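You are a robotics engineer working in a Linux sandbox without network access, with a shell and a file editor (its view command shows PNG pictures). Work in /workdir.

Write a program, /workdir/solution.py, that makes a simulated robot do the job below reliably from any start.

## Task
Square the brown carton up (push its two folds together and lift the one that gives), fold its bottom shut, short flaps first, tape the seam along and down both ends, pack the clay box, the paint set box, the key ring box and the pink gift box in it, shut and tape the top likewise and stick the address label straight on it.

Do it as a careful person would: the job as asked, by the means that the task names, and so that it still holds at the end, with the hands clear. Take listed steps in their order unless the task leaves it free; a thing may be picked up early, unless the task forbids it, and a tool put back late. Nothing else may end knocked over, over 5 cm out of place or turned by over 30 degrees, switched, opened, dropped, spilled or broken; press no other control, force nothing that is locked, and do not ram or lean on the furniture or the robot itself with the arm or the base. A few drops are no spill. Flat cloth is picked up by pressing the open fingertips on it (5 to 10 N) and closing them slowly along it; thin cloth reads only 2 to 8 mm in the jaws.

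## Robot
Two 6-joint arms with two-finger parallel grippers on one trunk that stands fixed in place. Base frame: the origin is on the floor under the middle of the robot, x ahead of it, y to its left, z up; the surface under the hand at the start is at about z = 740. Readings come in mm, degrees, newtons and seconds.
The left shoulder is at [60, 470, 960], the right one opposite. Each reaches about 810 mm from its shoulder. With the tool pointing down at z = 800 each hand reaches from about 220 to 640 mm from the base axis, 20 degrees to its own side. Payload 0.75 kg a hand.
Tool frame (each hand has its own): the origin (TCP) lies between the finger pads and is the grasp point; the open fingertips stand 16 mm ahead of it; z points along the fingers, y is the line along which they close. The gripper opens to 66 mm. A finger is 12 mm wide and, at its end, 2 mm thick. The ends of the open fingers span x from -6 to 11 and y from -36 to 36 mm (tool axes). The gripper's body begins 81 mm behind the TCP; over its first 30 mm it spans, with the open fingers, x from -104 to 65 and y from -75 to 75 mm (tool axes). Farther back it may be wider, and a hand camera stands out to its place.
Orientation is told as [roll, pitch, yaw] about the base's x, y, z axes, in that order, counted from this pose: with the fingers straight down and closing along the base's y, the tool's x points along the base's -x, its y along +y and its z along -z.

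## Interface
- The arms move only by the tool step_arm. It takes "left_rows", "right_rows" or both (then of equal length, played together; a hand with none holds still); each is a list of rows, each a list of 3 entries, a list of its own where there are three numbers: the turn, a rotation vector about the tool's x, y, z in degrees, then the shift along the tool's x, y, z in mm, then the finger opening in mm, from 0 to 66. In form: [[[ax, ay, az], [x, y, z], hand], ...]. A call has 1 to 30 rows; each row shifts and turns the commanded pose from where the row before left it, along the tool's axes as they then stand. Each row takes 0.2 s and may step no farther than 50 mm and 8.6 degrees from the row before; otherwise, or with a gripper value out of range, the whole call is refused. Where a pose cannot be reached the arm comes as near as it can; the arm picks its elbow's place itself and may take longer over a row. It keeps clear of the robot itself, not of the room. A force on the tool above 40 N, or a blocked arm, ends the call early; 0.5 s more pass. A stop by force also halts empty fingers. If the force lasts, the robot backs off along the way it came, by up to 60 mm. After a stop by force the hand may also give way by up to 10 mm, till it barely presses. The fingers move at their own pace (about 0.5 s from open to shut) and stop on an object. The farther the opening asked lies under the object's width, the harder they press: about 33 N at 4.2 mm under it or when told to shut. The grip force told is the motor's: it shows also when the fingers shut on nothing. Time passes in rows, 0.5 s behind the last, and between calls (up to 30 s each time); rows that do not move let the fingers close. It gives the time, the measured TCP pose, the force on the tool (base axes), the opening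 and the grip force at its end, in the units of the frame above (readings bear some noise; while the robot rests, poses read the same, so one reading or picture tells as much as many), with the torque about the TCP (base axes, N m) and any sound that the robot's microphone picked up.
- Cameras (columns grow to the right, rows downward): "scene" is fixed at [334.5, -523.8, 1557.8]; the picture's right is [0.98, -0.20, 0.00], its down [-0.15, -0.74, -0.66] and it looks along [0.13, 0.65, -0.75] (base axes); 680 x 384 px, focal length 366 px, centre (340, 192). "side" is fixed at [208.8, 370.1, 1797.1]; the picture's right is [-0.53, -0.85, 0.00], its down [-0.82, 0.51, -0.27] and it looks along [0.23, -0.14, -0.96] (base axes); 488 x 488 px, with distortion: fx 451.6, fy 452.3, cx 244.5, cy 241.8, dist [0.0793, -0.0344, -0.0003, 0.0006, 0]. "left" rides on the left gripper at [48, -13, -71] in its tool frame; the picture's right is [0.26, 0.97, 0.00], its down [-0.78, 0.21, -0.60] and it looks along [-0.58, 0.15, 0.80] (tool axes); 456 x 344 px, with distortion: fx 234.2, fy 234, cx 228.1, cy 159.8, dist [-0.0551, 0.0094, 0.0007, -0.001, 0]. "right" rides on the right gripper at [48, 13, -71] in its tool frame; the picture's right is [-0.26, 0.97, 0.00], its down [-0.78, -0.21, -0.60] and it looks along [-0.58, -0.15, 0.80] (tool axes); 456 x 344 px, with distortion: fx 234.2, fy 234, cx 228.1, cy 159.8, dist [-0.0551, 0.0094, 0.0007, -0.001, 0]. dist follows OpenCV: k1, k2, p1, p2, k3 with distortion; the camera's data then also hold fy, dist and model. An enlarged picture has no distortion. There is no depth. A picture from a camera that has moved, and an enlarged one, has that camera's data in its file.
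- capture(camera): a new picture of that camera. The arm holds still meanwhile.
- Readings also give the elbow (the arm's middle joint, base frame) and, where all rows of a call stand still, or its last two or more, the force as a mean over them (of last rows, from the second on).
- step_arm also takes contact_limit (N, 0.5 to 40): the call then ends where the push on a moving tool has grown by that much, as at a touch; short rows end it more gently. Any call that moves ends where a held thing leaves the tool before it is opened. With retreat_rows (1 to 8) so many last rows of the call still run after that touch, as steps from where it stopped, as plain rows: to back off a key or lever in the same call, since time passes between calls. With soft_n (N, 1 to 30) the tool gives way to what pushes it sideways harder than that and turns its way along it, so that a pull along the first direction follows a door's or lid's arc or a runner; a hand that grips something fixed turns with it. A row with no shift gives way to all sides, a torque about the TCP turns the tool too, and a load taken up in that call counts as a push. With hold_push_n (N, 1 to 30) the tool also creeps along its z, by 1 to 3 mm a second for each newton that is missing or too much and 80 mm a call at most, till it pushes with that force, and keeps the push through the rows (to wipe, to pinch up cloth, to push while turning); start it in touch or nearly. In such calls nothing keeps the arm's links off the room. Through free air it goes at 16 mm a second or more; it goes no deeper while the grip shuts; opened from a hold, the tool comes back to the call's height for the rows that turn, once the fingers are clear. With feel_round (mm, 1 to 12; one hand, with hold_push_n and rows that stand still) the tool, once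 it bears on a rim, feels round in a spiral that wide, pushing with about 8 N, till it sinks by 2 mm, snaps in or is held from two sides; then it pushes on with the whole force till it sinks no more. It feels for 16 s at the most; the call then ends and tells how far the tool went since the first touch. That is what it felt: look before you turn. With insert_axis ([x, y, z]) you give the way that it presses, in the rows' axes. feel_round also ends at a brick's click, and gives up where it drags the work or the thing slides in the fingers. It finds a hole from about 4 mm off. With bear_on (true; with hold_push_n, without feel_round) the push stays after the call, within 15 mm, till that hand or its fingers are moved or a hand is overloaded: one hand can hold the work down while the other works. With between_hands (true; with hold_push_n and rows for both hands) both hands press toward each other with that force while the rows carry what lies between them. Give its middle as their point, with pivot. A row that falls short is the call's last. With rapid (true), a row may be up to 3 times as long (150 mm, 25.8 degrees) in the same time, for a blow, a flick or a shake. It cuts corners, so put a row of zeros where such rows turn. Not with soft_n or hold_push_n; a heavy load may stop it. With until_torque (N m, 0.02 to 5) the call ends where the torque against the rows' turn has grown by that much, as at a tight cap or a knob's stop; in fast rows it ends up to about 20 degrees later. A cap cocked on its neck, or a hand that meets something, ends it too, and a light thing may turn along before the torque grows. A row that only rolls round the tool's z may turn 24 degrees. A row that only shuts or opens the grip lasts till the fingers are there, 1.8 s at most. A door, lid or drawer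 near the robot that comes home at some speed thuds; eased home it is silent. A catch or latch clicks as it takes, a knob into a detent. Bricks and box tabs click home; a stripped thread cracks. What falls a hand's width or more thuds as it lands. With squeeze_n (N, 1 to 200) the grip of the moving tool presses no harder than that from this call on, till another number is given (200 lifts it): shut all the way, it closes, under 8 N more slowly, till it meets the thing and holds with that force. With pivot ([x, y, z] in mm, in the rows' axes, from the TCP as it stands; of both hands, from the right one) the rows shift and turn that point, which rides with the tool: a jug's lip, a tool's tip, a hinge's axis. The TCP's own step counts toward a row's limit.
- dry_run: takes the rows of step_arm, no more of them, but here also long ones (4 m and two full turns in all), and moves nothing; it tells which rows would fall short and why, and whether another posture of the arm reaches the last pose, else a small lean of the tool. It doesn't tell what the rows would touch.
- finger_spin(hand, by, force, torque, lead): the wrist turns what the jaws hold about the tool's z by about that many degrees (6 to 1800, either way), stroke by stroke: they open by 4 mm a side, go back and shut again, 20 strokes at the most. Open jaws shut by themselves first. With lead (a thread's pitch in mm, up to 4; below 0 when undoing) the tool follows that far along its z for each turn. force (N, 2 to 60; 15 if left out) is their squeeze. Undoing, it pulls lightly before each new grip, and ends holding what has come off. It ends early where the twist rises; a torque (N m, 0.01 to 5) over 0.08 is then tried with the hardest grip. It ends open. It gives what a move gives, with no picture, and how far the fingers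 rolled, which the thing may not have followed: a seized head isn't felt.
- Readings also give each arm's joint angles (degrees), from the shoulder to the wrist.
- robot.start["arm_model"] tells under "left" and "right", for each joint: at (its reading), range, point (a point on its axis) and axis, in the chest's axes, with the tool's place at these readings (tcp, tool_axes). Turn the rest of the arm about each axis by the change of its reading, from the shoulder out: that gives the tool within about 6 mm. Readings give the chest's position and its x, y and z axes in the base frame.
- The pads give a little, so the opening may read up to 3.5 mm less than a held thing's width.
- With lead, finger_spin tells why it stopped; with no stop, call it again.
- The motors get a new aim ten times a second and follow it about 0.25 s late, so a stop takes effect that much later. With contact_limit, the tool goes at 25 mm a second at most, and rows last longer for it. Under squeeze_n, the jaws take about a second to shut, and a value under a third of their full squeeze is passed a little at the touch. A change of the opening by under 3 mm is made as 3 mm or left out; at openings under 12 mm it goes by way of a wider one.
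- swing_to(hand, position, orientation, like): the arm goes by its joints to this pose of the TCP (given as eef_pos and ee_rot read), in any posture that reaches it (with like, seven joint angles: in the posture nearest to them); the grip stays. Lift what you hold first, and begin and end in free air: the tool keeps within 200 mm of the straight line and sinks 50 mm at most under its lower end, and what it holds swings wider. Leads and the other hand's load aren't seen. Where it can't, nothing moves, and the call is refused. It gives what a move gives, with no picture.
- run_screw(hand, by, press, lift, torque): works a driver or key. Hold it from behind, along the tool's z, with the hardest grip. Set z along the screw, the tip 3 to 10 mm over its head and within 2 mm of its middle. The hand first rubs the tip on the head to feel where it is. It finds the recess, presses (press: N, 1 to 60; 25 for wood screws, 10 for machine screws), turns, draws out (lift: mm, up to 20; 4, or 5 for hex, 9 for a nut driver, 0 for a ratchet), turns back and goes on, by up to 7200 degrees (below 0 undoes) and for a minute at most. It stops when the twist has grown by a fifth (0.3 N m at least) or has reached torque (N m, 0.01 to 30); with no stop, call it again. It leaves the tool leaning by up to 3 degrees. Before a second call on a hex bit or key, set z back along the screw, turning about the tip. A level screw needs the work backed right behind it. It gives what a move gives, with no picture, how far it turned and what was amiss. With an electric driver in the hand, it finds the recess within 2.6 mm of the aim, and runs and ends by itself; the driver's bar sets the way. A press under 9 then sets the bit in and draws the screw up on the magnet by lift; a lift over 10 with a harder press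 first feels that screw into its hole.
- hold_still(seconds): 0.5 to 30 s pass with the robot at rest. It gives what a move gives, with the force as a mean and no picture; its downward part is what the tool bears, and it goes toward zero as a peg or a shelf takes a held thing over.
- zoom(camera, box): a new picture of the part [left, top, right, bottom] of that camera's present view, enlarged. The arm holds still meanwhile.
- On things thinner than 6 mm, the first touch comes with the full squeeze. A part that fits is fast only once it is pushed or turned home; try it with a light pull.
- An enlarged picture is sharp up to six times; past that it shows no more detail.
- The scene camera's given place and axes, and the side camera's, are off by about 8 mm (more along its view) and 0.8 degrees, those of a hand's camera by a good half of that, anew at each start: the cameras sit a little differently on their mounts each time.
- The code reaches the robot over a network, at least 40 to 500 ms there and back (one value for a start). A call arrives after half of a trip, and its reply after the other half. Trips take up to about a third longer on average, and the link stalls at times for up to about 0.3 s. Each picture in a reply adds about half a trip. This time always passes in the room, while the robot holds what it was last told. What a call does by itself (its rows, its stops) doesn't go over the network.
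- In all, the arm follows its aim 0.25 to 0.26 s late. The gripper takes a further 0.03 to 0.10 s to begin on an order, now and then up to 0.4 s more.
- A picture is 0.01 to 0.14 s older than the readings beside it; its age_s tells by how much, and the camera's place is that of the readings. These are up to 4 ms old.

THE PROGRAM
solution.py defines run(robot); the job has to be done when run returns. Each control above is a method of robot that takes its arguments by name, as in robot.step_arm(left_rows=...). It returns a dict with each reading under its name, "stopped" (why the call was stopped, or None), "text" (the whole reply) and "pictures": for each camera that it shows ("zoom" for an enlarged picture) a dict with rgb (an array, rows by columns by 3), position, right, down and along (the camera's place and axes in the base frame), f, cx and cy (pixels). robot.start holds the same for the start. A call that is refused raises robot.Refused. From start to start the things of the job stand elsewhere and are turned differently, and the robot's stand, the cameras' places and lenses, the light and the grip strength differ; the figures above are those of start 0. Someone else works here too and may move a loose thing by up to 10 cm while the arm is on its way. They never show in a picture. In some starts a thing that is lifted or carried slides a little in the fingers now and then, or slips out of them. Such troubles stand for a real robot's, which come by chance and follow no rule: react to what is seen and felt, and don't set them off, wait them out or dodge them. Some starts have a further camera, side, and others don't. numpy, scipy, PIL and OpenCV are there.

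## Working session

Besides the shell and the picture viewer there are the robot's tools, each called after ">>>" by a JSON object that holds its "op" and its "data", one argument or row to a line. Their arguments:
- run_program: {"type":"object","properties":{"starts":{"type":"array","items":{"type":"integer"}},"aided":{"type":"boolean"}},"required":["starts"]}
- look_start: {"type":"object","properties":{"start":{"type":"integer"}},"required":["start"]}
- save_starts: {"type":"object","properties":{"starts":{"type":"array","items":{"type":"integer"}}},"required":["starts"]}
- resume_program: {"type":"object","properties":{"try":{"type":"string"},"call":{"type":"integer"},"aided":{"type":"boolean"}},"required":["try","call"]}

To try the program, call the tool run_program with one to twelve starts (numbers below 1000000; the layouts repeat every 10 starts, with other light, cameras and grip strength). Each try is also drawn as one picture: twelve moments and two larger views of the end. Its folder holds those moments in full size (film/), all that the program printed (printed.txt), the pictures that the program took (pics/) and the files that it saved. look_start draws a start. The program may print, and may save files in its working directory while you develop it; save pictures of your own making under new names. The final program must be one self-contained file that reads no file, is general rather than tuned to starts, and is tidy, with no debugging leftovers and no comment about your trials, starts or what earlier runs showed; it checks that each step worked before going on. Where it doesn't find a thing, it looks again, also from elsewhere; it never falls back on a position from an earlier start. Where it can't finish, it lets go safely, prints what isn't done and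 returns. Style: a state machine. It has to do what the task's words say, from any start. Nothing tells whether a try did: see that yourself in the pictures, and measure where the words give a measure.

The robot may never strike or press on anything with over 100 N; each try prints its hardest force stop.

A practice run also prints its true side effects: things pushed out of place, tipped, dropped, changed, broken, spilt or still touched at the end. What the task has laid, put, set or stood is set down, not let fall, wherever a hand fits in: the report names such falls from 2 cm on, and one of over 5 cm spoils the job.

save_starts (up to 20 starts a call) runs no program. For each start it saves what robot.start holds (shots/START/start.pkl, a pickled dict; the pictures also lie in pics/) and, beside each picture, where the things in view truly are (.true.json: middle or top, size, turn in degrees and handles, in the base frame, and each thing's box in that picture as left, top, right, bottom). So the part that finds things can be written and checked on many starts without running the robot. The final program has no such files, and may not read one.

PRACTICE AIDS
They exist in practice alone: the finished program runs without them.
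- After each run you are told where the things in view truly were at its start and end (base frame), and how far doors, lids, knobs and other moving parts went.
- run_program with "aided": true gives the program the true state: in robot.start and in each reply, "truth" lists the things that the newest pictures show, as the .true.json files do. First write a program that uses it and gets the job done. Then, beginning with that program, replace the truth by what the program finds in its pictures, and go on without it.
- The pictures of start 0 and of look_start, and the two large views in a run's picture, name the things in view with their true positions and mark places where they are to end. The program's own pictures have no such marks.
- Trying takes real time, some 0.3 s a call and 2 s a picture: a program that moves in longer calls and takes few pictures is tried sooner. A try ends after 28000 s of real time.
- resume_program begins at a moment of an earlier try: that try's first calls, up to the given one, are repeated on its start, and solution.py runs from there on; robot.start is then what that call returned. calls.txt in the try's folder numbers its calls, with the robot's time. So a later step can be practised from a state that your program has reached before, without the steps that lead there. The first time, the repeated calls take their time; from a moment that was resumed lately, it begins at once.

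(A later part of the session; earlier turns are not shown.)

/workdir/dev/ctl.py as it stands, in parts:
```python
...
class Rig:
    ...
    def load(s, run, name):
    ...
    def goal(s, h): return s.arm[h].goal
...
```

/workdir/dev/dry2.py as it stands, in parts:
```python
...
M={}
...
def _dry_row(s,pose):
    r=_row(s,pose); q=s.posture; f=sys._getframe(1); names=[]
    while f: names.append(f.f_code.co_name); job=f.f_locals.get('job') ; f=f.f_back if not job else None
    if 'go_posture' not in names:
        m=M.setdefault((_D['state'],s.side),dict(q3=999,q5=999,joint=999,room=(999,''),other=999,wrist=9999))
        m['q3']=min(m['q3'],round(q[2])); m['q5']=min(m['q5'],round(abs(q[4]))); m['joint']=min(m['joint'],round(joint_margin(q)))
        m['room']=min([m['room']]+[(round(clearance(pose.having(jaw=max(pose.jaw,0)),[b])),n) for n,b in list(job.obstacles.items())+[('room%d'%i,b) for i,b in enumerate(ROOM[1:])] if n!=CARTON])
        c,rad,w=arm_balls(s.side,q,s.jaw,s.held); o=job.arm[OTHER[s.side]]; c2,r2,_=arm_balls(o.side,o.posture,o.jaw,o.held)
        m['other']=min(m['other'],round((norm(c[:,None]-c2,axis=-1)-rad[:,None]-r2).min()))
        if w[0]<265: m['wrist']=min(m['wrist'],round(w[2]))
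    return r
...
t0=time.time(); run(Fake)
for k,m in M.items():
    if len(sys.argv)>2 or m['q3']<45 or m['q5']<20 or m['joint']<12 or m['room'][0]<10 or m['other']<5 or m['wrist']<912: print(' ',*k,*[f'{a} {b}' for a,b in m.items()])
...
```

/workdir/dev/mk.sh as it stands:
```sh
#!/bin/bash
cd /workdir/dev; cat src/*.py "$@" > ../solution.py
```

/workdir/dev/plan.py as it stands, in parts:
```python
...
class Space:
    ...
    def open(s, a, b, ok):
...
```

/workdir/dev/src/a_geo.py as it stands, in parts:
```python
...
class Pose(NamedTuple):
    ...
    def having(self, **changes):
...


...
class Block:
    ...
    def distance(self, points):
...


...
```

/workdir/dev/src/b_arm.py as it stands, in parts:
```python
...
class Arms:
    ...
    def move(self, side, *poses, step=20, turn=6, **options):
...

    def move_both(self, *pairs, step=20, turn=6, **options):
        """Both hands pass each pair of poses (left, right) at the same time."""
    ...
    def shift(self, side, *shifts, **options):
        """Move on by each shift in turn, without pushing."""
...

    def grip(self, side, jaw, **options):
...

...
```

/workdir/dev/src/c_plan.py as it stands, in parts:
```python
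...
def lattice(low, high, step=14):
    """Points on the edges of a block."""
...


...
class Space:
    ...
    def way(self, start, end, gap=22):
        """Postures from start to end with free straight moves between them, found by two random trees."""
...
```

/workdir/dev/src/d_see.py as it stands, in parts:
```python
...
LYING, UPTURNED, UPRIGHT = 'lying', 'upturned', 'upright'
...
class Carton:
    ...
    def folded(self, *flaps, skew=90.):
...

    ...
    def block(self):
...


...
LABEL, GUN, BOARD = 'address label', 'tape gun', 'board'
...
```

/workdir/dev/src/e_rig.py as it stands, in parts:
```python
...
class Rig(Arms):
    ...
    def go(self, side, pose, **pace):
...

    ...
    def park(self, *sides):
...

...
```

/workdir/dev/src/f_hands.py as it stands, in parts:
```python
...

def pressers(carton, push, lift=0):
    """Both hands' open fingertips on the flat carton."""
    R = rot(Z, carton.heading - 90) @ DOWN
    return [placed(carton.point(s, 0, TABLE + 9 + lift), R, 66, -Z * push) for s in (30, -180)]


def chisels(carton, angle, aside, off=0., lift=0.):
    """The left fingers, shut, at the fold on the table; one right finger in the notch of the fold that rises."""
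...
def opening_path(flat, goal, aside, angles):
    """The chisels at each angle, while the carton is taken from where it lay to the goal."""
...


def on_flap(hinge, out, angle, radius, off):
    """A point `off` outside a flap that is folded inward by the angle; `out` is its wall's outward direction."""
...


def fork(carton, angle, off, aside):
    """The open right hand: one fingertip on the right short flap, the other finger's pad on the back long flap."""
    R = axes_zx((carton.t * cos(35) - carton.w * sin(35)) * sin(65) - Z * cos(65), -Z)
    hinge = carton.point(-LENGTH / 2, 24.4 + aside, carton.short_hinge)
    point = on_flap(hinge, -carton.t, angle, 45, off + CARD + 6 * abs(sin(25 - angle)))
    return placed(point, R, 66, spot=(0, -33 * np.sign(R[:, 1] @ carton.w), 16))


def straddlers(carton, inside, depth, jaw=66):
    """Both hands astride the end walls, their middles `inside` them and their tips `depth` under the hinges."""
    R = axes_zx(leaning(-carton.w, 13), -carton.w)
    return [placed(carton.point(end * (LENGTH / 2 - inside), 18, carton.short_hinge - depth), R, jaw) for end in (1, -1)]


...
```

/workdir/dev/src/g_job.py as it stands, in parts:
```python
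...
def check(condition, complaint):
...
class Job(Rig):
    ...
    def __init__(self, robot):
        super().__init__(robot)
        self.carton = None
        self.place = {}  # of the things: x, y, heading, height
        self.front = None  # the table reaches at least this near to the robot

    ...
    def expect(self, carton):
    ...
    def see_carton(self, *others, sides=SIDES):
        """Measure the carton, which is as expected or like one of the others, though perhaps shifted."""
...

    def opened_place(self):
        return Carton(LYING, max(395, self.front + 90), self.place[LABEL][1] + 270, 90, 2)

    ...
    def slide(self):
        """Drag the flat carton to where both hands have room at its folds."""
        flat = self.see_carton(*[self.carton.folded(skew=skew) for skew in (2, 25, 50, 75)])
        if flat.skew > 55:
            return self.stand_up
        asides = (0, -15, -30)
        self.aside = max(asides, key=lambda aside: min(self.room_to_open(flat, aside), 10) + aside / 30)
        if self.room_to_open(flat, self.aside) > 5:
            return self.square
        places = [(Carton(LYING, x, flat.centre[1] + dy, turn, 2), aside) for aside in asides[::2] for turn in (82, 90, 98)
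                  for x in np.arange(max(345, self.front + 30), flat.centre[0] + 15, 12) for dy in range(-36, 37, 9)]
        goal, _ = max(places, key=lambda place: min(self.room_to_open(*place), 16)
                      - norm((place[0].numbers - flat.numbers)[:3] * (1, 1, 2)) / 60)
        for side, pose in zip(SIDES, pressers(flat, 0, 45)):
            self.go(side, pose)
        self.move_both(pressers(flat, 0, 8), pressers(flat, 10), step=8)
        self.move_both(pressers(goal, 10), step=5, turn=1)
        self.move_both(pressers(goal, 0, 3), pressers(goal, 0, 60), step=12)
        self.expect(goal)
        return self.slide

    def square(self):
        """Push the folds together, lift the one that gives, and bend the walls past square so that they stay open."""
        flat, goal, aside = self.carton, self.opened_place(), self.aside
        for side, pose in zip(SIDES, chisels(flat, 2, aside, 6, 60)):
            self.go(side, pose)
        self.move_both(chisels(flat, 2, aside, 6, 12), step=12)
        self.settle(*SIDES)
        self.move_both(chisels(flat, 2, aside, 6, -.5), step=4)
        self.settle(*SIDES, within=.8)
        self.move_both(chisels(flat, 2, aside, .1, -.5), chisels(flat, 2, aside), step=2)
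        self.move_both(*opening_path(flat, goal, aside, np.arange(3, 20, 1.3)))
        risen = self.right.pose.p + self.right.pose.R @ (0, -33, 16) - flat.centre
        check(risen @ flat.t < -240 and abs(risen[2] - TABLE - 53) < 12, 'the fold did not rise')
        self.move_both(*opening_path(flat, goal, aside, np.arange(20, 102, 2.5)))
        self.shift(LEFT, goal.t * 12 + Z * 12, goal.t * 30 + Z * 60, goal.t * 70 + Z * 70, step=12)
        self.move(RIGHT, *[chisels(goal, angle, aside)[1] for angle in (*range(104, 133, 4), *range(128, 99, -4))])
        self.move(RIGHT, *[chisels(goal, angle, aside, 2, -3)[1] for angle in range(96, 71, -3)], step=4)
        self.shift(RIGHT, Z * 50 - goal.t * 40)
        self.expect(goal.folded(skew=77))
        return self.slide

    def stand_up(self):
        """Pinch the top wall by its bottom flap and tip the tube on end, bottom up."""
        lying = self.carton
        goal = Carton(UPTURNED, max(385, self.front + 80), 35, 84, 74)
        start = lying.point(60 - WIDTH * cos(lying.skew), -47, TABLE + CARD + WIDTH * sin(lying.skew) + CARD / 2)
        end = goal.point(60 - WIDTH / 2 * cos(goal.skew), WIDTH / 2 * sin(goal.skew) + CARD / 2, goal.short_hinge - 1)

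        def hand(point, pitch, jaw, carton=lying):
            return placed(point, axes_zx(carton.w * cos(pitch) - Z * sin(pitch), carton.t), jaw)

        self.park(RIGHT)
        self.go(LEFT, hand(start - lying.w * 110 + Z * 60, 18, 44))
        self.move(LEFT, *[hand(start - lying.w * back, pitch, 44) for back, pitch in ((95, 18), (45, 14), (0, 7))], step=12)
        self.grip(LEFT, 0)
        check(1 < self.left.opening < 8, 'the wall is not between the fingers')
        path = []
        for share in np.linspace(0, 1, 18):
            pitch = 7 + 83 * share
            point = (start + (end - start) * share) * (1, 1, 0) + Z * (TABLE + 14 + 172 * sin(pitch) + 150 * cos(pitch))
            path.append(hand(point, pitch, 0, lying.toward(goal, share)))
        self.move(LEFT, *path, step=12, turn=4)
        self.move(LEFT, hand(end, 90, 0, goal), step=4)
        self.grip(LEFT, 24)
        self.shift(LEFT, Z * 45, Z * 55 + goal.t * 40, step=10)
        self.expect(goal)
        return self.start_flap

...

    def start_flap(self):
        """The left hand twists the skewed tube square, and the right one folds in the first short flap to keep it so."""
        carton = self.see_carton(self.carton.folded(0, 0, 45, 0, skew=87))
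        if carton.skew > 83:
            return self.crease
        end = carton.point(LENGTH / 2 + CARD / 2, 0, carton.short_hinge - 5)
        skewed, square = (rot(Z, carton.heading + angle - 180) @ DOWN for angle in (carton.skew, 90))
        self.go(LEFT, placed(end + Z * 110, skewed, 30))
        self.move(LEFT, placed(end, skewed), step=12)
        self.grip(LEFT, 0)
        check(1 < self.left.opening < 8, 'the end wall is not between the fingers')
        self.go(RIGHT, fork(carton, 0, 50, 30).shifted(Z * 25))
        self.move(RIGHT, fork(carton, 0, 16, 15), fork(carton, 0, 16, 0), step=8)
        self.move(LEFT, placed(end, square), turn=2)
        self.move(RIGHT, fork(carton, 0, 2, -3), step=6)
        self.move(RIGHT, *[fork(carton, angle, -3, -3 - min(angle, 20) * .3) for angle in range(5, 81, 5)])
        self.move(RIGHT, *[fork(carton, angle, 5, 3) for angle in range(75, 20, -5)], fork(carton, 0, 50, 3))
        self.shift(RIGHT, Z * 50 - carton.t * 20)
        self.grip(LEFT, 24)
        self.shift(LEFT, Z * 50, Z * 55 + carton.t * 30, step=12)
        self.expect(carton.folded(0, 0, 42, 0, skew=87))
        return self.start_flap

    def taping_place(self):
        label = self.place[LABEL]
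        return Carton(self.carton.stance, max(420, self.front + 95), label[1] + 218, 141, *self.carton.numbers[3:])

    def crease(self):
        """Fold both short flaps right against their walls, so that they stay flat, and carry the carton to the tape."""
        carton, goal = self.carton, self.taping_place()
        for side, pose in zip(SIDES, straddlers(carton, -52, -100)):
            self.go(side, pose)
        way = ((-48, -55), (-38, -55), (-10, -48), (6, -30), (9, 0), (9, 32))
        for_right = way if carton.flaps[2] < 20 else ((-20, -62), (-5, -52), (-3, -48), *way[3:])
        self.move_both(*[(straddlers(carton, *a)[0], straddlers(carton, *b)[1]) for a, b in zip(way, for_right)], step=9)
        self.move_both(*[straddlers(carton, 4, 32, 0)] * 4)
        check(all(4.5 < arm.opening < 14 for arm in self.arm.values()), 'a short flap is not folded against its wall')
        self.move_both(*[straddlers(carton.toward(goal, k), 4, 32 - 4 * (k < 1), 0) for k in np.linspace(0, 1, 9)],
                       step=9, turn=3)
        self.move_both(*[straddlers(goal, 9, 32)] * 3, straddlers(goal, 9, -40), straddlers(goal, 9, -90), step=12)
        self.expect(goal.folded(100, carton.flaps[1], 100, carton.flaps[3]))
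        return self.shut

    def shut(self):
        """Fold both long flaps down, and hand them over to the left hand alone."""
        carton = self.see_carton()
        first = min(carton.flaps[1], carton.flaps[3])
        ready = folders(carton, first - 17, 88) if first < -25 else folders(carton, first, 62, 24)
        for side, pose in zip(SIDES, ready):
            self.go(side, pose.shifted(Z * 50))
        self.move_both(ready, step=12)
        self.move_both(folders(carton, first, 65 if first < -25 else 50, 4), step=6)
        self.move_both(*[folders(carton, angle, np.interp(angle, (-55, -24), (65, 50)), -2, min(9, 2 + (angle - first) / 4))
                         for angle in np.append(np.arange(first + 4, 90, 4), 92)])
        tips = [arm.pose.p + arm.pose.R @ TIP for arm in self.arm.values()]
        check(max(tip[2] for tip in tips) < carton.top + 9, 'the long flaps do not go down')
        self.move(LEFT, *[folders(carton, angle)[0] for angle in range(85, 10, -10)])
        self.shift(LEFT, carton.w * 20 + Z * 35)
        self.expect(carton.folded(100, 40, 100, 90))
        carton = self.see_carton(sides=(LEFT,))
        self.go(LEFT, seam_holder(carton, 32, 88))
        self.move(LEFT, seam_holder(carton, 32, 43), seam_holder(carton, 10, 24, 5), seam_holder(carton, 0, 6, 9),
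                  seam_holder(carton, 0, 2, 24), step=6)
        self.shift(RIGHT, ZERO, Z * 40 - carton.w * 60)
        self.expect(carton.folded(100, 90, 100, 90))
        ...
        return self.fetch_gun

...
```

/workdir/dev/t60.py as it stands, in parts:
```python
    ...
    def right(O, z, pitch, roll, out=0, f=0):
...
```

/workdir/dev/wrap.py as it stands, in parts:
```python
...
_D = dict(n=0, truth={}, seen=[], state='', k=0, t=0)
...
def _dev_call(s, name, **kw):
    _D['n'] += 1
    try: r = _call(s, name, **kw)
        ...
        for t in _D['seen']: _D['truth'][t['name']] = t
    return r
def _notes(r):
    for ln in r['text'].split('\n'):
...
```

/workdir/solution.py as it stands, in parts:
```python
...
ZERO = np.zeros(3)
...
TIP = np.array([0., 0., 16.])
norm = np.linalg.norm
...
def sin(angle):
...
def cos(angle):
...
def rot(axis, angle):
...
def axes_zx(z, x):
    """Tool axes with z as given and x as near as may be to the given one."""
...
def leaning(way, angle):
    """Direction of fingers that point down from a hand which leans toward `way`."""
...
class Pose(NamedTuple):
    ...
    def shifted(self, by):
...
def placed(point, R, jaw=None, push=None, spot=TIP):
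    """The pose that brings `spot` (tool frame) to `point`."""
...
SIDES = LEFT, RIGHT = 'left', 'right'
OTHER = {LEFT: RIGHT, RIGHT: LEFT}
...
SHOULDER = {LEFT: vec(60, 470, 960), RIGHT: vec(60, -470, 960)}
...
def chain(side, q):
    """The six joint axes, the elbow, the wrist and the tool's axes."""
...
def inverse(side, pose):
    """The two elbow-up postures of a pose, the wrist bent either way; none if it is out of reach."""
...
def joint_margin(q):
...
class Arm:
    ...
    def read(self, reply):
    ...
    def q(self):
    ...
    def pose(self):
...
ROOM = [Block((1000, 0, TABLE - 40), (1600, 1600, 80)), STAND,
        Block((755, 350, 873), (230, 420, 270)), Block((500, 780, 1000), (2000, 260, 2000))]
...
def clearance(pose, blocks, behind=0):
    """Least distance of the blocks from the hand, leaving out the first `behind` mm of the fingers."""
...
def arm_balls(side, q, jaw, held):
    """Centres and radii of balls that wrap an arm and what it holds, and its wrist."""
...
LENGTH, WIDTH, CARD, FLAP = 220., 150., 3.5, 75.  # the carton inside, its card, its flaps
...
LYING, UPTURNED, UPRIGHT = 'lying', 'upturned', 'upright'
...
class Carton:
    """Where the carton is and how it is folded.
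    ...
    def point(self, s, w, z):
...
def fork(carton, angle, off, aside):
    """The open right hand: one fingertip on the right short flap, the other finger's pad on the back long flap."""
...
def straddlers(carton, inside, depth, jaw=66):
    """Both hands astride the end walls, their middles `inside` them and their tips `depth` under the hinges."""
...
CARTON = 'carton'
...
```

```bash
cd /workdir/dev; cat > /tmp/scan1.py <<'E'
import os,pickle,numpy as np
os.environ['DRY']='1'; os.makedirs('/tmp/dry',exist_ok=True); os.chdir('/tmp/dry')
exec(open('/workdir/solution.py').read())
def m(side,poses):
    out=[]
    for p in poses:
        qs=[q for q in inverse(side,p) if q[4]>0]
        if not qs: return 'none'
        out.append(qs[0])
    out=np.array(out); w=[chain(side,q)[2] for q in out]
    return 'q3 %d..%d q5 %d..%d'%(out[:,2].min(),out[:,2].max(),out[:,4].min(),out[:,4].max())
for x in (385,431):
 for y in (20,40,60):
  for h in (100,108,120):
    c=Carton(UPTURNED,x,y,h,74); r=Carton(UPTURNED,x,y,h+180,74)
    o=[x,y,h,'fork',m(LEFT,[fork(r,0,50,30).shifted(Z*25)]+[fork(r,a,-3,-3) for a in (0,40,80)])]
    end=c.point(-LENGTH/2-CARD/2,0,c.short_hinge-5)
    o+=['| hold',m(RIGHT,[placed(end+Z*z,rot(Z,a-90)@axes_zx(leaning(-c.w,18),-c.w)) for z in(0,95) for a in (74,90)])]
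    for i,s in enumerate(SIDES): o+=['| strad',m(s,[straddlers(c,*a)[i] for a in ((-52,-100),(-48,-55),(9,32))])]
    e=c.point(75-WIDTH/2*cos(74),WIDTH/2*sin(74),0)
    o+=['| stand',m(LEFT,[placed(e+Z*(754+172*sin(p)+150*cos(p)),axes_zx(c.w*cos(p)-Z*sin(p),c.t)) for p in (70,80,90)]+[placed(e+Z*1000+c.t*20,axes_zx(leaning(c.t,20),c.t))])]
    print(*o)
E
python3 /tmp/scan1.py
```

```text
385 20 100 fork q3 130..146 q5 22..28 | hold q3 66..84 q5 58..80 | strad q3 87..93 q5 61..78 | strad q3 69..76 q5 62..79 | stand q3 48..69 q5 73..89
385 20 108 fork q3 126..142 q5 33..37 | hold q3 64..82 q5 57..78 | strad q3 88..94 q5 63..80 | strad q3 63..72 q5 62..80 | stand q3 54..75 q5 68..86
385 20 120 fork q3 117..131 q5 45..55 | hold q3 60..77 q5 57..77 | strad q3 89..95 q5 66..83 | strad q3 50..66 q5 64..84 | stand q3 62..83 q5 64..84
385 40 100 fork q3 133..150 q5 20..29 | hold q3 60..79 q5 61..83 | strad q3 90..96 q5 59..77 | strad q3 64..72 q5 65..81 | stand q3 55..73 q5 72..86
385 40 108 fork q3 130..146 q5 32..36 | hold q3 58..77 q5 59..81 | strad q3 92..98 q5 61..78 | strad q3 58..66 q5 65..83 | stand q3 61..79 q5 68..84
385 40 120 fork q3 121..135 q5 45..55 | hold q3 53..72 q5 59..80 | strad q3 93..98 q5 64..82 | strad q3 43..59 q5 66..87 | stand q3 68..87 q5 63..81
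385 60 100 fork q3 137..153 q5 17..29 | hold q3 52..73 q5 63..86 | strad q3 94..100 q5 57..75 | strad q3 59..66 q5 68..84 | stand q3 61..76 q5 71..83
385 60 108 fork q3 134..149 q5 31..35 | hold q3 50..71 q5 62..84 | strad q3 96..102 q5 59..77 | strad q3 51..60 q5 68..85 | stand q3 66..83 q5 67..81
385 60 120 fork q3 126..139 q5 45..54 | hold q3 45..66 q5 61..84 | strad q3 96..102 q5 62..81 | strad q3 33..52 q5 70..92 | stand q3 73..90 q5 62..79
431 20 100 fork q3 125..142 q5 16..24 | hold q3 54..75 q5 61..84 | strad q3 78..84 q5 63..79 | strad q3 57..65 q5 67..83 | stand none
431 20 108 fork q3 122..140 q5 27..29 | hold q3 52..72 q5 60..82 | strad q3 80..86 q5 65..81 | strad q3 48..60 q5 67..86 | stand q3 33..63 q5 74..96
431 20 120 fork q3 114..130 q5 40..47 | hold q3 45..66 q5 61..82 | strad q3 81..87 q5 68..84 | strad q3 24..51 q5 70..96 | stand q3 46..73 q5 68..90
431 40 100 fork q3 128..145 q5 15..25 | hold q3 47..69 q5 63..87 | strad q3 82..88 q5 61..78 | strad q3 51..59 q5 70..86 | stand q3 34..59 q5 78..96
431 40 108 fork q3 126..143 q5 26..30 | hold q3 44..66 q5 63..86 | strad q3 84..90 q5 63..79 | strad q3 40..53 q5 70..89 | stand q3 43..67 q5 72..91
431 40 120 fork q3 118..134 q5 40..47 | hold q3 35..60 q5 64..87 | strad q3 86..91 q5 66..83 | strad none | stand q3 54..77 q5 67..87
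431 60 100 fork q3 132..148 q5 14..26 | hold q3 37..63 q5 66..92 | strad q3 85..91 q5 59..77 | strad q3 43..53 q5 73..89 | stand q3 43..63 q5 75..91
431 60 108 fork q3 129..146 q5 25..30 | hold q3 33..60 q5 66..91 | strad q3 88..94 q5 61..78 | strad q3 30..44 q5 75..94 | stand q3 51..71 q5 72..88
431 60 120 fork q3 122..138 q5 39..46 | hold none | strad q3 89..95 q5 64..81 | strad none | stand q3 59..80 q5 66..84
```

```bash
cd /workdir/dev; python3 - <<'E'
p='src/g_job.py'; s=open(p).read()
s=s.replace("goal = Carton(UPTURNED, max(385, self.front + 80), 35, 84, 74)","goal = Carton(UPTURNED, max(385, self.front + 60), 32, 108, 74)")
s=s.replace("lying.point(60 - WIDTH","lying.point(70 - WIDTH").replace("goal.point(60 - WIDTH","goal.point(70 - WIDTH")
s=s.replace("""        self.shift(LEFT, Z * 45, Z * 55 + goal.t * 40, step=10)
""","""        self.move(LEFT, hand(end + Z * 40, 90, 24, goal),
                  placed(end + Z * 100 + goal.t * 20, axes_zx(leaning(goal.t, 20), goal.t)), step=10)
""")
a=s.index("    def start_flap"); b=s.index("    def taping_place")
s=s[:a]+'''    def start_flap(self):
        """The right hand twists the skewed tube square, and the left one folds in the first short flap to keep it so."""
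        carton = self.see_carton(self.carton.folded(45, 0, 0, 0, skew=87))
        if carton.skew > 83:
            return self.crease
        self.park(LEFT)
        self.go(RIGHT, end_holder(carton, carton.skew, 100))
        self.move(RIGHT, end_holder(carton, carton.skew), step=12)
        self.grip(RIGHT, 0)
        check(1 < self.right.opening < 8, 'the end wall is not between the fingers')
        self.go(LEFT, fork(carton, 0, 50, 30).shifted(Z * 25))
        self.move(LEFT, fork(carton, 0, 16, 15), fork(carton, 0, 16, 0), step=8)
        self.move(RIGHT, end_holder(carton, 90).having(jaw=0), turn=2)
        self.move(LEFT, fork(carton, 0, 2, -3), step=6)
        self.move(LEFT, *[fork(carton, angle, -3, -3 - min(angle, 20) * .3) for angle in range(5, 81, 5)])
        self.move(LEFT, *[fork(carton, angle, 5, 3) for angle in range(75, 20, -5)], fork(carton, 0, 50, 3))
        self.shift(LEFT, Z * 50 + carton.t * 20)
        self.grip(RIGHT, 30)
        self.move(RIGHT, end_holder(carton, 90, 100), step=12)
        self.expect(carton.folded(42, 0, 0, 0, skew=87))
        return self.start_flap

'''+s[b:]
s=s.replace("""        for_right = way if carton.flaps[2] < 20 else ((-20, -62), (-5, -52), (-3, -48), *way[3:])
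        self.move_both(*[(straddlers(carton, *a)[0], straddlers(carton, *b)[1]) for a, b in zip(way, for_right)], step=9)
""","""        ways = [way if flap < 20 else ((-20, -62), (-5, -52), (-3, -48), *way[3:]) for flap in carton.flaps[::2]]
        self.move_both(*[(straddlers(carton, *a)[0], straddlers(carton, *b)[1]) for a, b in zip(*ways)], step=9)
""")
open(p,'w').write(s)
p='src/f_hands.py'; s=open(p).read()
a=s.index("def fork"); b=s.index("def straddlers")
s=s[:a]+'''def end_holder(carton, skew, height=0):
    """The right hand round the right short flap, its tips on the end wall, which it turns to the skew."""
    R = rot(Z, skew - 90) @ axes_zx(leaning(-carton.w, 18), -carton.w)
    return placed(carton.point(-(LENGTH + CARD) / 2, 0, carton.short_hinge - 6 + height), R, 30)


def fork(carton, angle, off, aside):
    """The open left hand: one fingertip on the left short flap, the other finger's pad on the front long flap."""
    R = axes_zx((carton.w * sin(35) - carton.t * cos(35)) * sin(65) - Z * cos(65), -Z)
    hinge = carton.point(LENGTH / 2, -24.4 - aside, carton.short_hinge)
    point = on_flap(hinge, carton.t, angle, 45, off + CARD + 6 * abs(sin(25 - angle)))
    return placed(point, R, 66, spot=(0, 33 * np.sign(R[:, 1] @ carton.w), 16))


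'''+s[b:]
open(p,'w').write(s)
E
./mk.sh wrap.py wrap2.py; python3 dry2.py 0 v; cat /tmp/dry/log.txt | grep -v ' L[0-9]' | tail -22
```

```text
ended in fetch_gun
  slide left q3 77 q5 56 joint 25 room (78, 'board') other 40 wrist 9999
  slide right q3 66 q5 60 joint 19 room (39, 'address label') other 39 wrist 9999
  square left q3 105 q5 29 joint 33 room (12, 'board') other 165 wrist 9999
  square right q3 87 q5 34 joint 36 room (14, 'address label') other 162 wrist 9999
  stand_up left q3 52 q5 67 joint 31 room (3, 'room0') other 312 wrist 918
  start_flap right q3 62 q5 59 joint 40 room (132, 'address label') other 132 wrist 9999
  start_flap left q3 129 q5 30 joint 31 room (78, 'room0') other 87 wrist 1017
  crease left q3 39 q5 61 joint 20 room (121, 'room0') other -34 wrist 9999
  crease right q3 24 q5 64 joint 22 room (103, 'address label') other -34 wrist 9999
  shut left q3 45 q5 37 joint 26 room (71, 'room1') other 41 wrist 9999
  shut right q3 99 q5 31 joint 51 room (112, 'address label') other 42 wrist 9999
0 calls 80 cpu 3
35    truth 
35 STATE stand_up t 0
44    expect upturned [385.  32. 108.  74.   0.   0.   0.   0.]
44 STATE start_flap t 0
46    expect upturned [385.  32. 108.  74.   0.   0.   0.   0.]
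46    truth 
59    expect upturned [385.  32. 108.  87.  42.   0.   0.   0.]
59 STATE start_flap t 0
61    expect upturned [385.  32. 108.  87.  42.   0.   0.   0.]
61    truth 
61 STATE crease t 0
67    expect upturned [420. -32. 141.  90. 100.   0. 100.   0.]
67 STATE shut t 0
69    expect upturned [420. -32. 141.  90. 100.   0. 100.   0.]
69    truth 
76    expect upturned [420. -32. 141.  90. 100.  40. 100.  90.]
77    expect upturned [420. -32. 141.  90. 100.  40. 100.  90.]
77    truth 
80    expect upturned [420. -32. 141.  90. 100.  90. 100.  90.]
80 STATE fetch_gun t 0
80 END 
80 END 
```

```bash
cd /workdir/dev; python3 - <<'E'
p='dry2.py'; s=open(p).read()
a=s.index("        m=M.setdefault"); b=s.index("    return r\nArm.row")
s=s[:a]+'''        m=M.setdefault((_D['state'],s.side),{}); at='@%d %s'%(line,np.round(pose.p).astype(int))
        def low(k,v,n=''): m[k]=min(m.get(k,(1e9,'')),(round(v),n+at))
        low('q3',q[2]); low('q5',abs(q[4])); low('joint',joint_margin(q))
        for n,b in list(job.obstacles.items())+[('room%d'%i,b) for i,b in enumerate(ROOM[1:])]:
            if n!=CARTON and n not in SKIP.get(_D['state'],()): low('room',clearance(pose,[b]),n)
        c,rad,w=arm_balls(s.side,q,s.jaw,s.held); o=job.arm[OTHER[s.side]]; c2,r2,_=arm_balls(o.side,o.posture,o.jaw,o.held)
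        low('other',(norm(c[:,None]-c2,axis=-1)-rad[:,None]-r2).min())
        if w[0]<265: low('wrist',w[2])
'''+s[b:]
s=s.replace("    while f: names.append(f.f_code.co_name); job=f.f_locals.get('job') ; f=f.f_back if not job else None","    line=0\n    while f: names.append(f.f_code.co_name); line=f.f_lineno if f.f_code.co_name==_D['state'] else line; job=f.f_locals.get('job') ; f=f.f_back if not job else None")
s=s.replace("M={}\n","M={}; SKIP={}\n")
a=s.index("for k,m in M.items()")
s=s[:a]+'''LOW=dict(q3=45,q5=20,joint=12,room=10,other=5,wrist=912)
for k,m in M.items():
    bad=[f'{a} {b[0]} {b[1]};' for a,b in m.items() if b[0]<LOW[a] or len(sys.argv)>2]
    if bad: print(' ',*k,*bad)
print(sys.argv[1],'calls',_D['n'],'cpu',round(time.time()-t0))
'''
open(p,'w').write(s)
p='src/f_hands.py'; s=open(p).read()
s=s.replace("    R = axes_zx(leaning(-carton.w, 13), -carton.w)\n","    R = axes_zx(leaning(-carton.w, np.interp(depth, (-100, -40), (30, 13))), -carton.w)\n")
open(p,'w').write(s)
E
./mk.sh wrap.py wrap2.py; python3 dry2.py 0; grep -n "" ../solution.py | sed -n '1215,1225p' >/dev/null
```

```text
ended in fetch_gun
  stand_up left room 3 room0@1242 [310  56 894];
  crease left q3 28 @1298 [ 348   40 1017]; joint 11 @1298 [ 348   40 1017]; other -34 @1296 [347  46 897];
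  crease right q3 43 @1298 [508 -84 969]; other -34 @1296 [431 -64 901];
0 calls 80 cpu 3
```

```bash
cd /workdir/dev; python3 - <<'E'
p='src/f_hands.py'; s=open(p).read()
s=s.replace("    R = axes_zx(leaning(-carton.w, np.interp(depth, (-100, -40), (30, 13))), -carton.w)\n","    R = axes_zx(leaning(-carton.w, 13), -carton.w)\n")
s=s.replace('''def pressers(''','''def raised(side, pose, height, lean=15):
    """The pose with its fingertips higher, leaning toward the shoulder to stay in reach."""
    tip = pose.p + pose.R @ TIP
    return placed(tip + Z * height, rot(np.cross(Z, SHOULDER[side] - tip), lean) @ pose.R, pose.jaw, ZERO)


def pressers(''',1)
open(p,'w').write(s)
p='src/g_job.py'; s=open(p).read()
s=s.replace("""straddlers(carton, -52, -100)):
            self.go(side, pose)""","""straddlers(carton, -52, -55)):
            self.go(side, raised(side, pose, 50))""")
s=s.replace("""        self.move_both(*[straddlers(goal, 9, 32)] * 3, straddlers(goal, 9, -40), straddlers(goal, 9, -90), step=12)
""","""        out = straddlers(goal, 9, -30)
        self.move_both(*[straddlers(goal, 9, 32)] * 3, out, [raised(*hand, 60) for hand in zip(SIDES, out)], step=12)
""")
s=s.replace("""        self.move(LEFT, hand(end + Z * 40, 90, 24, goal),
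                  placed(end + Z * 100 + goal.t * 20, axes_zx(leaning(goal.t, 20), goal.t)), step=10)
""","""        self.move(LEFT, hand(end + Z * 40, 90, 24, goal),
                  placed(end + Z * 100 + goal.t * 20, axes_zx(leaning(goal.t, 20), goal.t)), step=10)
""")
open(p,'w').write(s)
E
./mk.sh wrap.py wrap2.py; for i in 0 1 2 3 4 5 6 7 8 9; do python3 dry2.py $i; done; sed -n 1246p ../solution.py
```

```text
ended in fetch_gun
  stand_up left room 3 room0@1248 [310  56 894];
  crease left other -34 @1302 [347  46 897];
  crease right other -34 @1302 [431 -64 901];
0 calls 80 cpu 3
ended in fetch_gun
  stand_up left room 3 room0@1248 [310  56 894];
  crease left other -34 @1302 [347  46 897];
  crease right other -34 @1302 [431 -64 901];
1 calls 80 cpu 3
ended in fetch_gun
  square left room 4 clay box@1229 [378 150 766];
  stand_up left room 6 room0@1248 [291  51 895];
  crease left other -37 @1302 [347  41 897];
  crease right other -37 @1302 [431 -64 901];
  shut left q3 43 @1316 [ 499   46 1031];
2 calls 80 cpu 3
ended in fetch_gun
  square left room 6 clay box@1229 [390 145 766];
  stand_up left room 7 room0@1248 [293  46 896];
  crease left other -39 @1302 [352  36 897];
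  crease right other -38 @1302 [436 -64 901];
  shut left q3 38 @1316 [ 504   41 1031];
3 calls 80 cpu 3
ended in fetch_gun
  stand_up left room 3 room0@1248 [310  56 894];
  crease left other -34 @1302 [347  46 897];
  crease right other -34 @1302 [431 -64 901];
4 calls 80 cpu 3
ended in fetch_gun
  slide right joint 11 @1209 [480 -80 765];
  stand_up left q3 40 @1259 [466 102 968];
  crease left other -34 @1302 [373  46 897];
  crease right q3 28 @1305 [534 -84 959]; other -34 @1302 [458 -64 901];
  shut left q3 26 @1316 [ 525   51 1031];
5 calls 80 cpu 4
ended in fetch_gun
  square left room -4 clay box@1229 [365 155 766];
  stand_up left room 3 room0@1248 [310  56 894];
  crease left other -34 @1302 [347  46 897];
  crease right other -34 @1302 [431 -64 901];
6 calls 80 cpu 3
ended in fetch_gun
  stand_up left room 6 room0@1248 [292  53 895];
  crease left other -36 @1302 [347  43 897];
  crease right other -36 @1302 [431 -64 901];
  shut left q3 44 @1316 [ 499   48 1031];
7 calls 80 cpu 3
ended in slide
8 calls 54 cpu 4
ended in fetch_gun
  stand_up left room 3 room0@1248 [310  56 894];
  crease left other -34 @1302 [347  46 897];
  crease right other -34 @1302 [431 -64 901];
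9 calls 80 cpu 3
        self.park(RIGHT)
```

```bash
cd /workdir/dev; python3 dry2.py 8 >/dev/null; grep -v ' L[0-9]' /tmp/dry/log.txt | head -30; cat > /tmp/extra.py <<'E'
import pickle,glob,sys
for s in (2,3,6,8):
    TR={}
    with open(f'/workdir/runs/089_start{s}/views.pkl','rb') as f:
        try:
            while 1: TR.update({t['name']:t for t in pickle.load(f)['truth']})
        except EOFError: pass
    print(s,[(k,TR[k]['centre'][:2],TR[k]['yaw']) for k in ('brown carton','clay box','paint set box','pink gift box','key ring box','order ware board','label feeder')])
E
python3 /tmp/extra.py
```

```text
0 STATE _cal t 0
4    expect lying [380. 100.  90.   2.   0.   0.   0.   0.]
4 STATE survey t 0
7    note clay box [382. 293. 176. 749.] None None
7    note paint set box [392. 372. 169. 749.] None None
7    note pink gift box [412. 531. 166. 749.] None None
7    note key ring box [402. 451. 179. 749.] None None
7    note board [402. 411. 263. 740.] None None
11    note address label [ 419. -250.    0.  815.] None None
11    note tape gun [ 546.5 -455.5    0.   769. ] None None
12 STATE slide t 0
14    expect lying [380. 100.  90.   2.   0.   0.   0.   0.]
14    truth 
19    expect lying [357.  91.  90.   2.   0.   0.   0.   0.]
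19 STATE slide t 0
21    expect lying [357.  91.  90.   2.   0.   0.   0.   0.]
21    truth 
26    expect lying [357.  91.  90.   2.   0.   0.   0.   0.]
26 STATE slide t 0
28    expect lying [357.  91.  90.   2.   0.   0.   0.   0.]
28    truth 
33    expect lying [357.  91.  90.   2.   0.   0.   0.   0.]
33 STATE slide t 0
35    expect lying [357.  91.  90.   2.   0.   0.   0.   0.]
35    truth 
40    expect lying [357.  91.  90.   2.   0.   0.   0.   0.]
40 STATE slide t 0
42    expect lying [357.  91.  90.   2.   0.   0.   0.   0.]
42    truth 
47    expect lying [357.  91.  90.   2.   0.   0.   0.   0.]
2 [('brown carton', [448.0, 87.0], -97.0), ('clay box', [449.0, 291.0], 175.0), ('paint set box', [460.0, 370.0], 168.0), ('pink gift box', [482.0, 528.0], 165.0), ('key ring box', [471.0, 449.0], 178.0), ('order ware board', [471.0, 409.0], 172.0), ('label feeder', [507.0, -258.0], -96.0)]
3 [('brown carton', [460.0, 105.0], -106.0), ('clay box', [467.0, 301.0], -167.0), ('paint set box', [453.0, 380.0], -174.0), ('pink gift box', [425.0, 537.0], -177.0), ('key ring box', [439.0, 458.0], -164.0), ('order ware board', [451.0, 420.0], -170.0), ('label feeder', [449.0, -262.0], -94.0)]
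6 [('brown carton', [430.0, 100.0], -90.0), ('clay box', [434.0, 284.0], 179.0), ('paint set box', [439.0, 364.0], 172.0), ('pink gift box', [451.0, 524.0], 169.0), ('key ring box', [445.0, 444.0], -178.0), ('order ware board', [447.0, 404.0], 176.0), ('label feeder', [495.0, -250.0], -90.0)]
8 [('brown carton', [380.0, 100.0], -90.0), ('clay box', [382.0, 293.0], 176.0), ('paint set box', [392.0, 372.0], 169.0), ('pink gift box', [412.0, 531.0], 166.0), ('key ring box', [402.0, 451.0], 179.0), ('order ware board', [402.0, 411.0], 173.0), ('label feeder', [445.0, -250.0], -90.0)]
```

```bash
cd /workdir/dev; python3 - <<'E'
p='src/g_job.py'; s=open(p).read()
a=s.index("    def opened_place"); b=s.index("        for side, pose in zip(SIDES, pressers(flat, 0, 45))")
s=s[:a]+'''    def elbow_room(self, pairs):
        blocks = [block for name, block in self.obstacles.items() if name not in (CARTON, GUN)]
        return min(clearance(pose, blocks) for pair in pairs for pose in pair)

    def opened_place(self, aside):
        """Where the carton is to lie once it is open."""
        places = [Carton(LYING, max(395, self.front + 90), self.place[LABEL][1] + dy, 90, 2) for dy in range(270, 229, -8)]
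        return max(places, key=lambda place: min(14, self.elbow_room(chisels(place, a, aside) for a in (60, 100))))

    def room_to_open(self, flat, goal, aside):
        """How far the card and both hands stay from all else if the carton is squared up from this place."""
        rim = flat.block.centre + lattice(-flat.block.half, flat.block.half, 25) @ flat.block.R.T
        return min([self.elbow_room(opening_path(flat, goal, aside, (2, 20, 35)) + [chisels(flat, 2, aside, 7)])]
                   + [block.distance(rim).min() + 4 for block in self.blocks(but=(CARTON, GUN))[1:]])

    def slide(self):
        """Drag the flat carton to where both hands have room at its folds."""
        flat = self.see_carton(*[self.carton.folded(skew=skew) for skew in (2, 25, 50, 75)])
        if flat.skew > 55:
            return self.stand_up
        opened = {aside: self.opened_place(aside) for aside in (0, -15, -30)}

        def room(place, aside):
            return self.room_to_open(place, opened[aside], aside)

        self.aside = max(opened, key=lambda aside: min(room(flat, aside), 10) + aside / 30)
        if room(flat, self.aside) > 5:
            return self.square
        places = [(Carton(LYING, x, flat.centre[1] + dy, turn, 2), aside) for aside in (0, -30) for turn in (82, 90, 98)
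                  for x in np.arange(max(345, self.front + 30), flat.centre[0] + 15, 12) for dy in range(-36, 37, 9)]
        goal, aside = max(places, key=lambda place: min(room(*place), 16)
                          - norm((place[0].numbers - flat.numbers)[:3] * (1, 1, 2)) / 60)
        if room(goal, aside) < room(flat, self.aside) + 3:
            return self.square
'''+s[b:]
s=s.replace("flat, goal, aside = self.carton, self.opened_place(), self.aside","flat, goal, aside = self.carton, self.opened_place(self.aside), self.aside")
s=s.replace("((95, 18), (45, 14), (0, 7))","((95, 18), (22, 15), (0, 7))")
s=s.replace("""            self.go(side, pose.shifted(Z * 50))
        self.move_both(ready""","""            self.go(side, raised(side, pose, 50, 12))
        self.move_both(ready""")
s=s.replace("""        out = straddlers(goal, 9, -30)
        self.move_both(*[straddlers(goal, 9, 32)] * 3, out, [raised(*hand, 60) for hand in zip(SIDES, out)], step=12)
""","""        out = straddlers(goal, 9, -10)
        self.move_both(*[straddlers(goal, 9, 32)] * 3, out, [raised(*hand, 80, 20) for hand in zip(SIDES, out)], step=12)
""")
s=s.replace("        self.front = None  #","        self.aside = 0  # how far from the middle of the folds the hands take the flat carton\n        self.front = None  #")
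open(p,'w').write(s)
p='dry2.py'; s=open(p).read()
s=s.replace("        low('other'","        if 'move_both' not in names: low('other'")
open(p,'w').write(s)
E
./mk.sh wrap.py wrap2.py; for i in 0 2 3 5 6 7 8; do python3 dry2.py $i; grep 'expect lying' /tmp/dry/log.txt | uniq -f1| cut -c1-50|tr '\n' ' '; echo; done
```

```text
ended in fetch_gun
  stand_up left room 7 room0@1259 [290  56 896];
0 calls 80 cpu 3
4    expect lying [430. 100.  90.   2.   0.   0.   19    expect lying [429. 100.  82.   2.   0.   0.  33    expect lying [395.  20.  90.  77.   0.   0.  
ended in fetch_gun
  stand_up left room 8 room0@1259 [292  43 896];
2 calls 80 cpu 3
4    expect lying [448.  87.  83.   2.   0.   0.   19    expect lying [360.  87.  90.   2.   0.   0.  33    expect lying [408.   7.  90.  77.   0.   0.  
ended in fetch_gun
  stand_up left room 9 room0@1259 [294  38 896];
  shut left q3 43 @1334 [ 493   28 1014];
3 calls 80 cpu 3
4    expect lying [460. 105.  74.   2.   0.   0.   19    expect lying [360. 123.  90.   2.   0.   0.  33    expect lying [420.   2.  90.  77.   0.   0.  
ended in fetch_gun
  slide right joint 11 @1220 [480 -80 765];
  stand_up left q3 40 @1270 [466 102 968];
  crease right q3 35 @1316 [534 -84 939];
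  shut left q3 34 @1334 [ 515   38 1014];
5 calls 80 cpu 3
4    expect lying [480. 100.  90.   2.   0.   0.   19    expect lying [405.5 100.   90.    2.    0.   33    expect lying [441.5  20.   90.   77.    0.   
ended in fetch_gun
  stand_up left room 7 room0@1259 [290  32 896];
6 calls 80 cpu 3
4    expect lying [430. 100.  90.   2.   0.   0.   19    expect lying [345.  91.  90.   2.   0.   0.  33    expect lying [395.  -4.  90.  77.   0.   0.  
ended in fetch_gun
  stand_up left room 9 room0@1259 [283  53 896];
7 calls 80 cpu 3
4    expect lying [449.  87. 100.   2.   0.   0.   19    expect lying [409.  96.  82.   2.   0.   0.  33    expect lying [409.  17.  90.  77.   0.   0.  
ended in fetch_gun
  square left room 3 clay box@1233 [327 217 756];
  square right room 8 address label@1233 [ 327 -147  772];
  stand_up left room 7 room0@1259 [290  40 896];
8 calls 80 cpu 3
4    expect lying [380. 100.  90.   2.   0.   0.   19    expect lying [357.  91.  90.   2.   0.   0.  33    expect lying [395.   4.  90.  77.   0.   0.  
```

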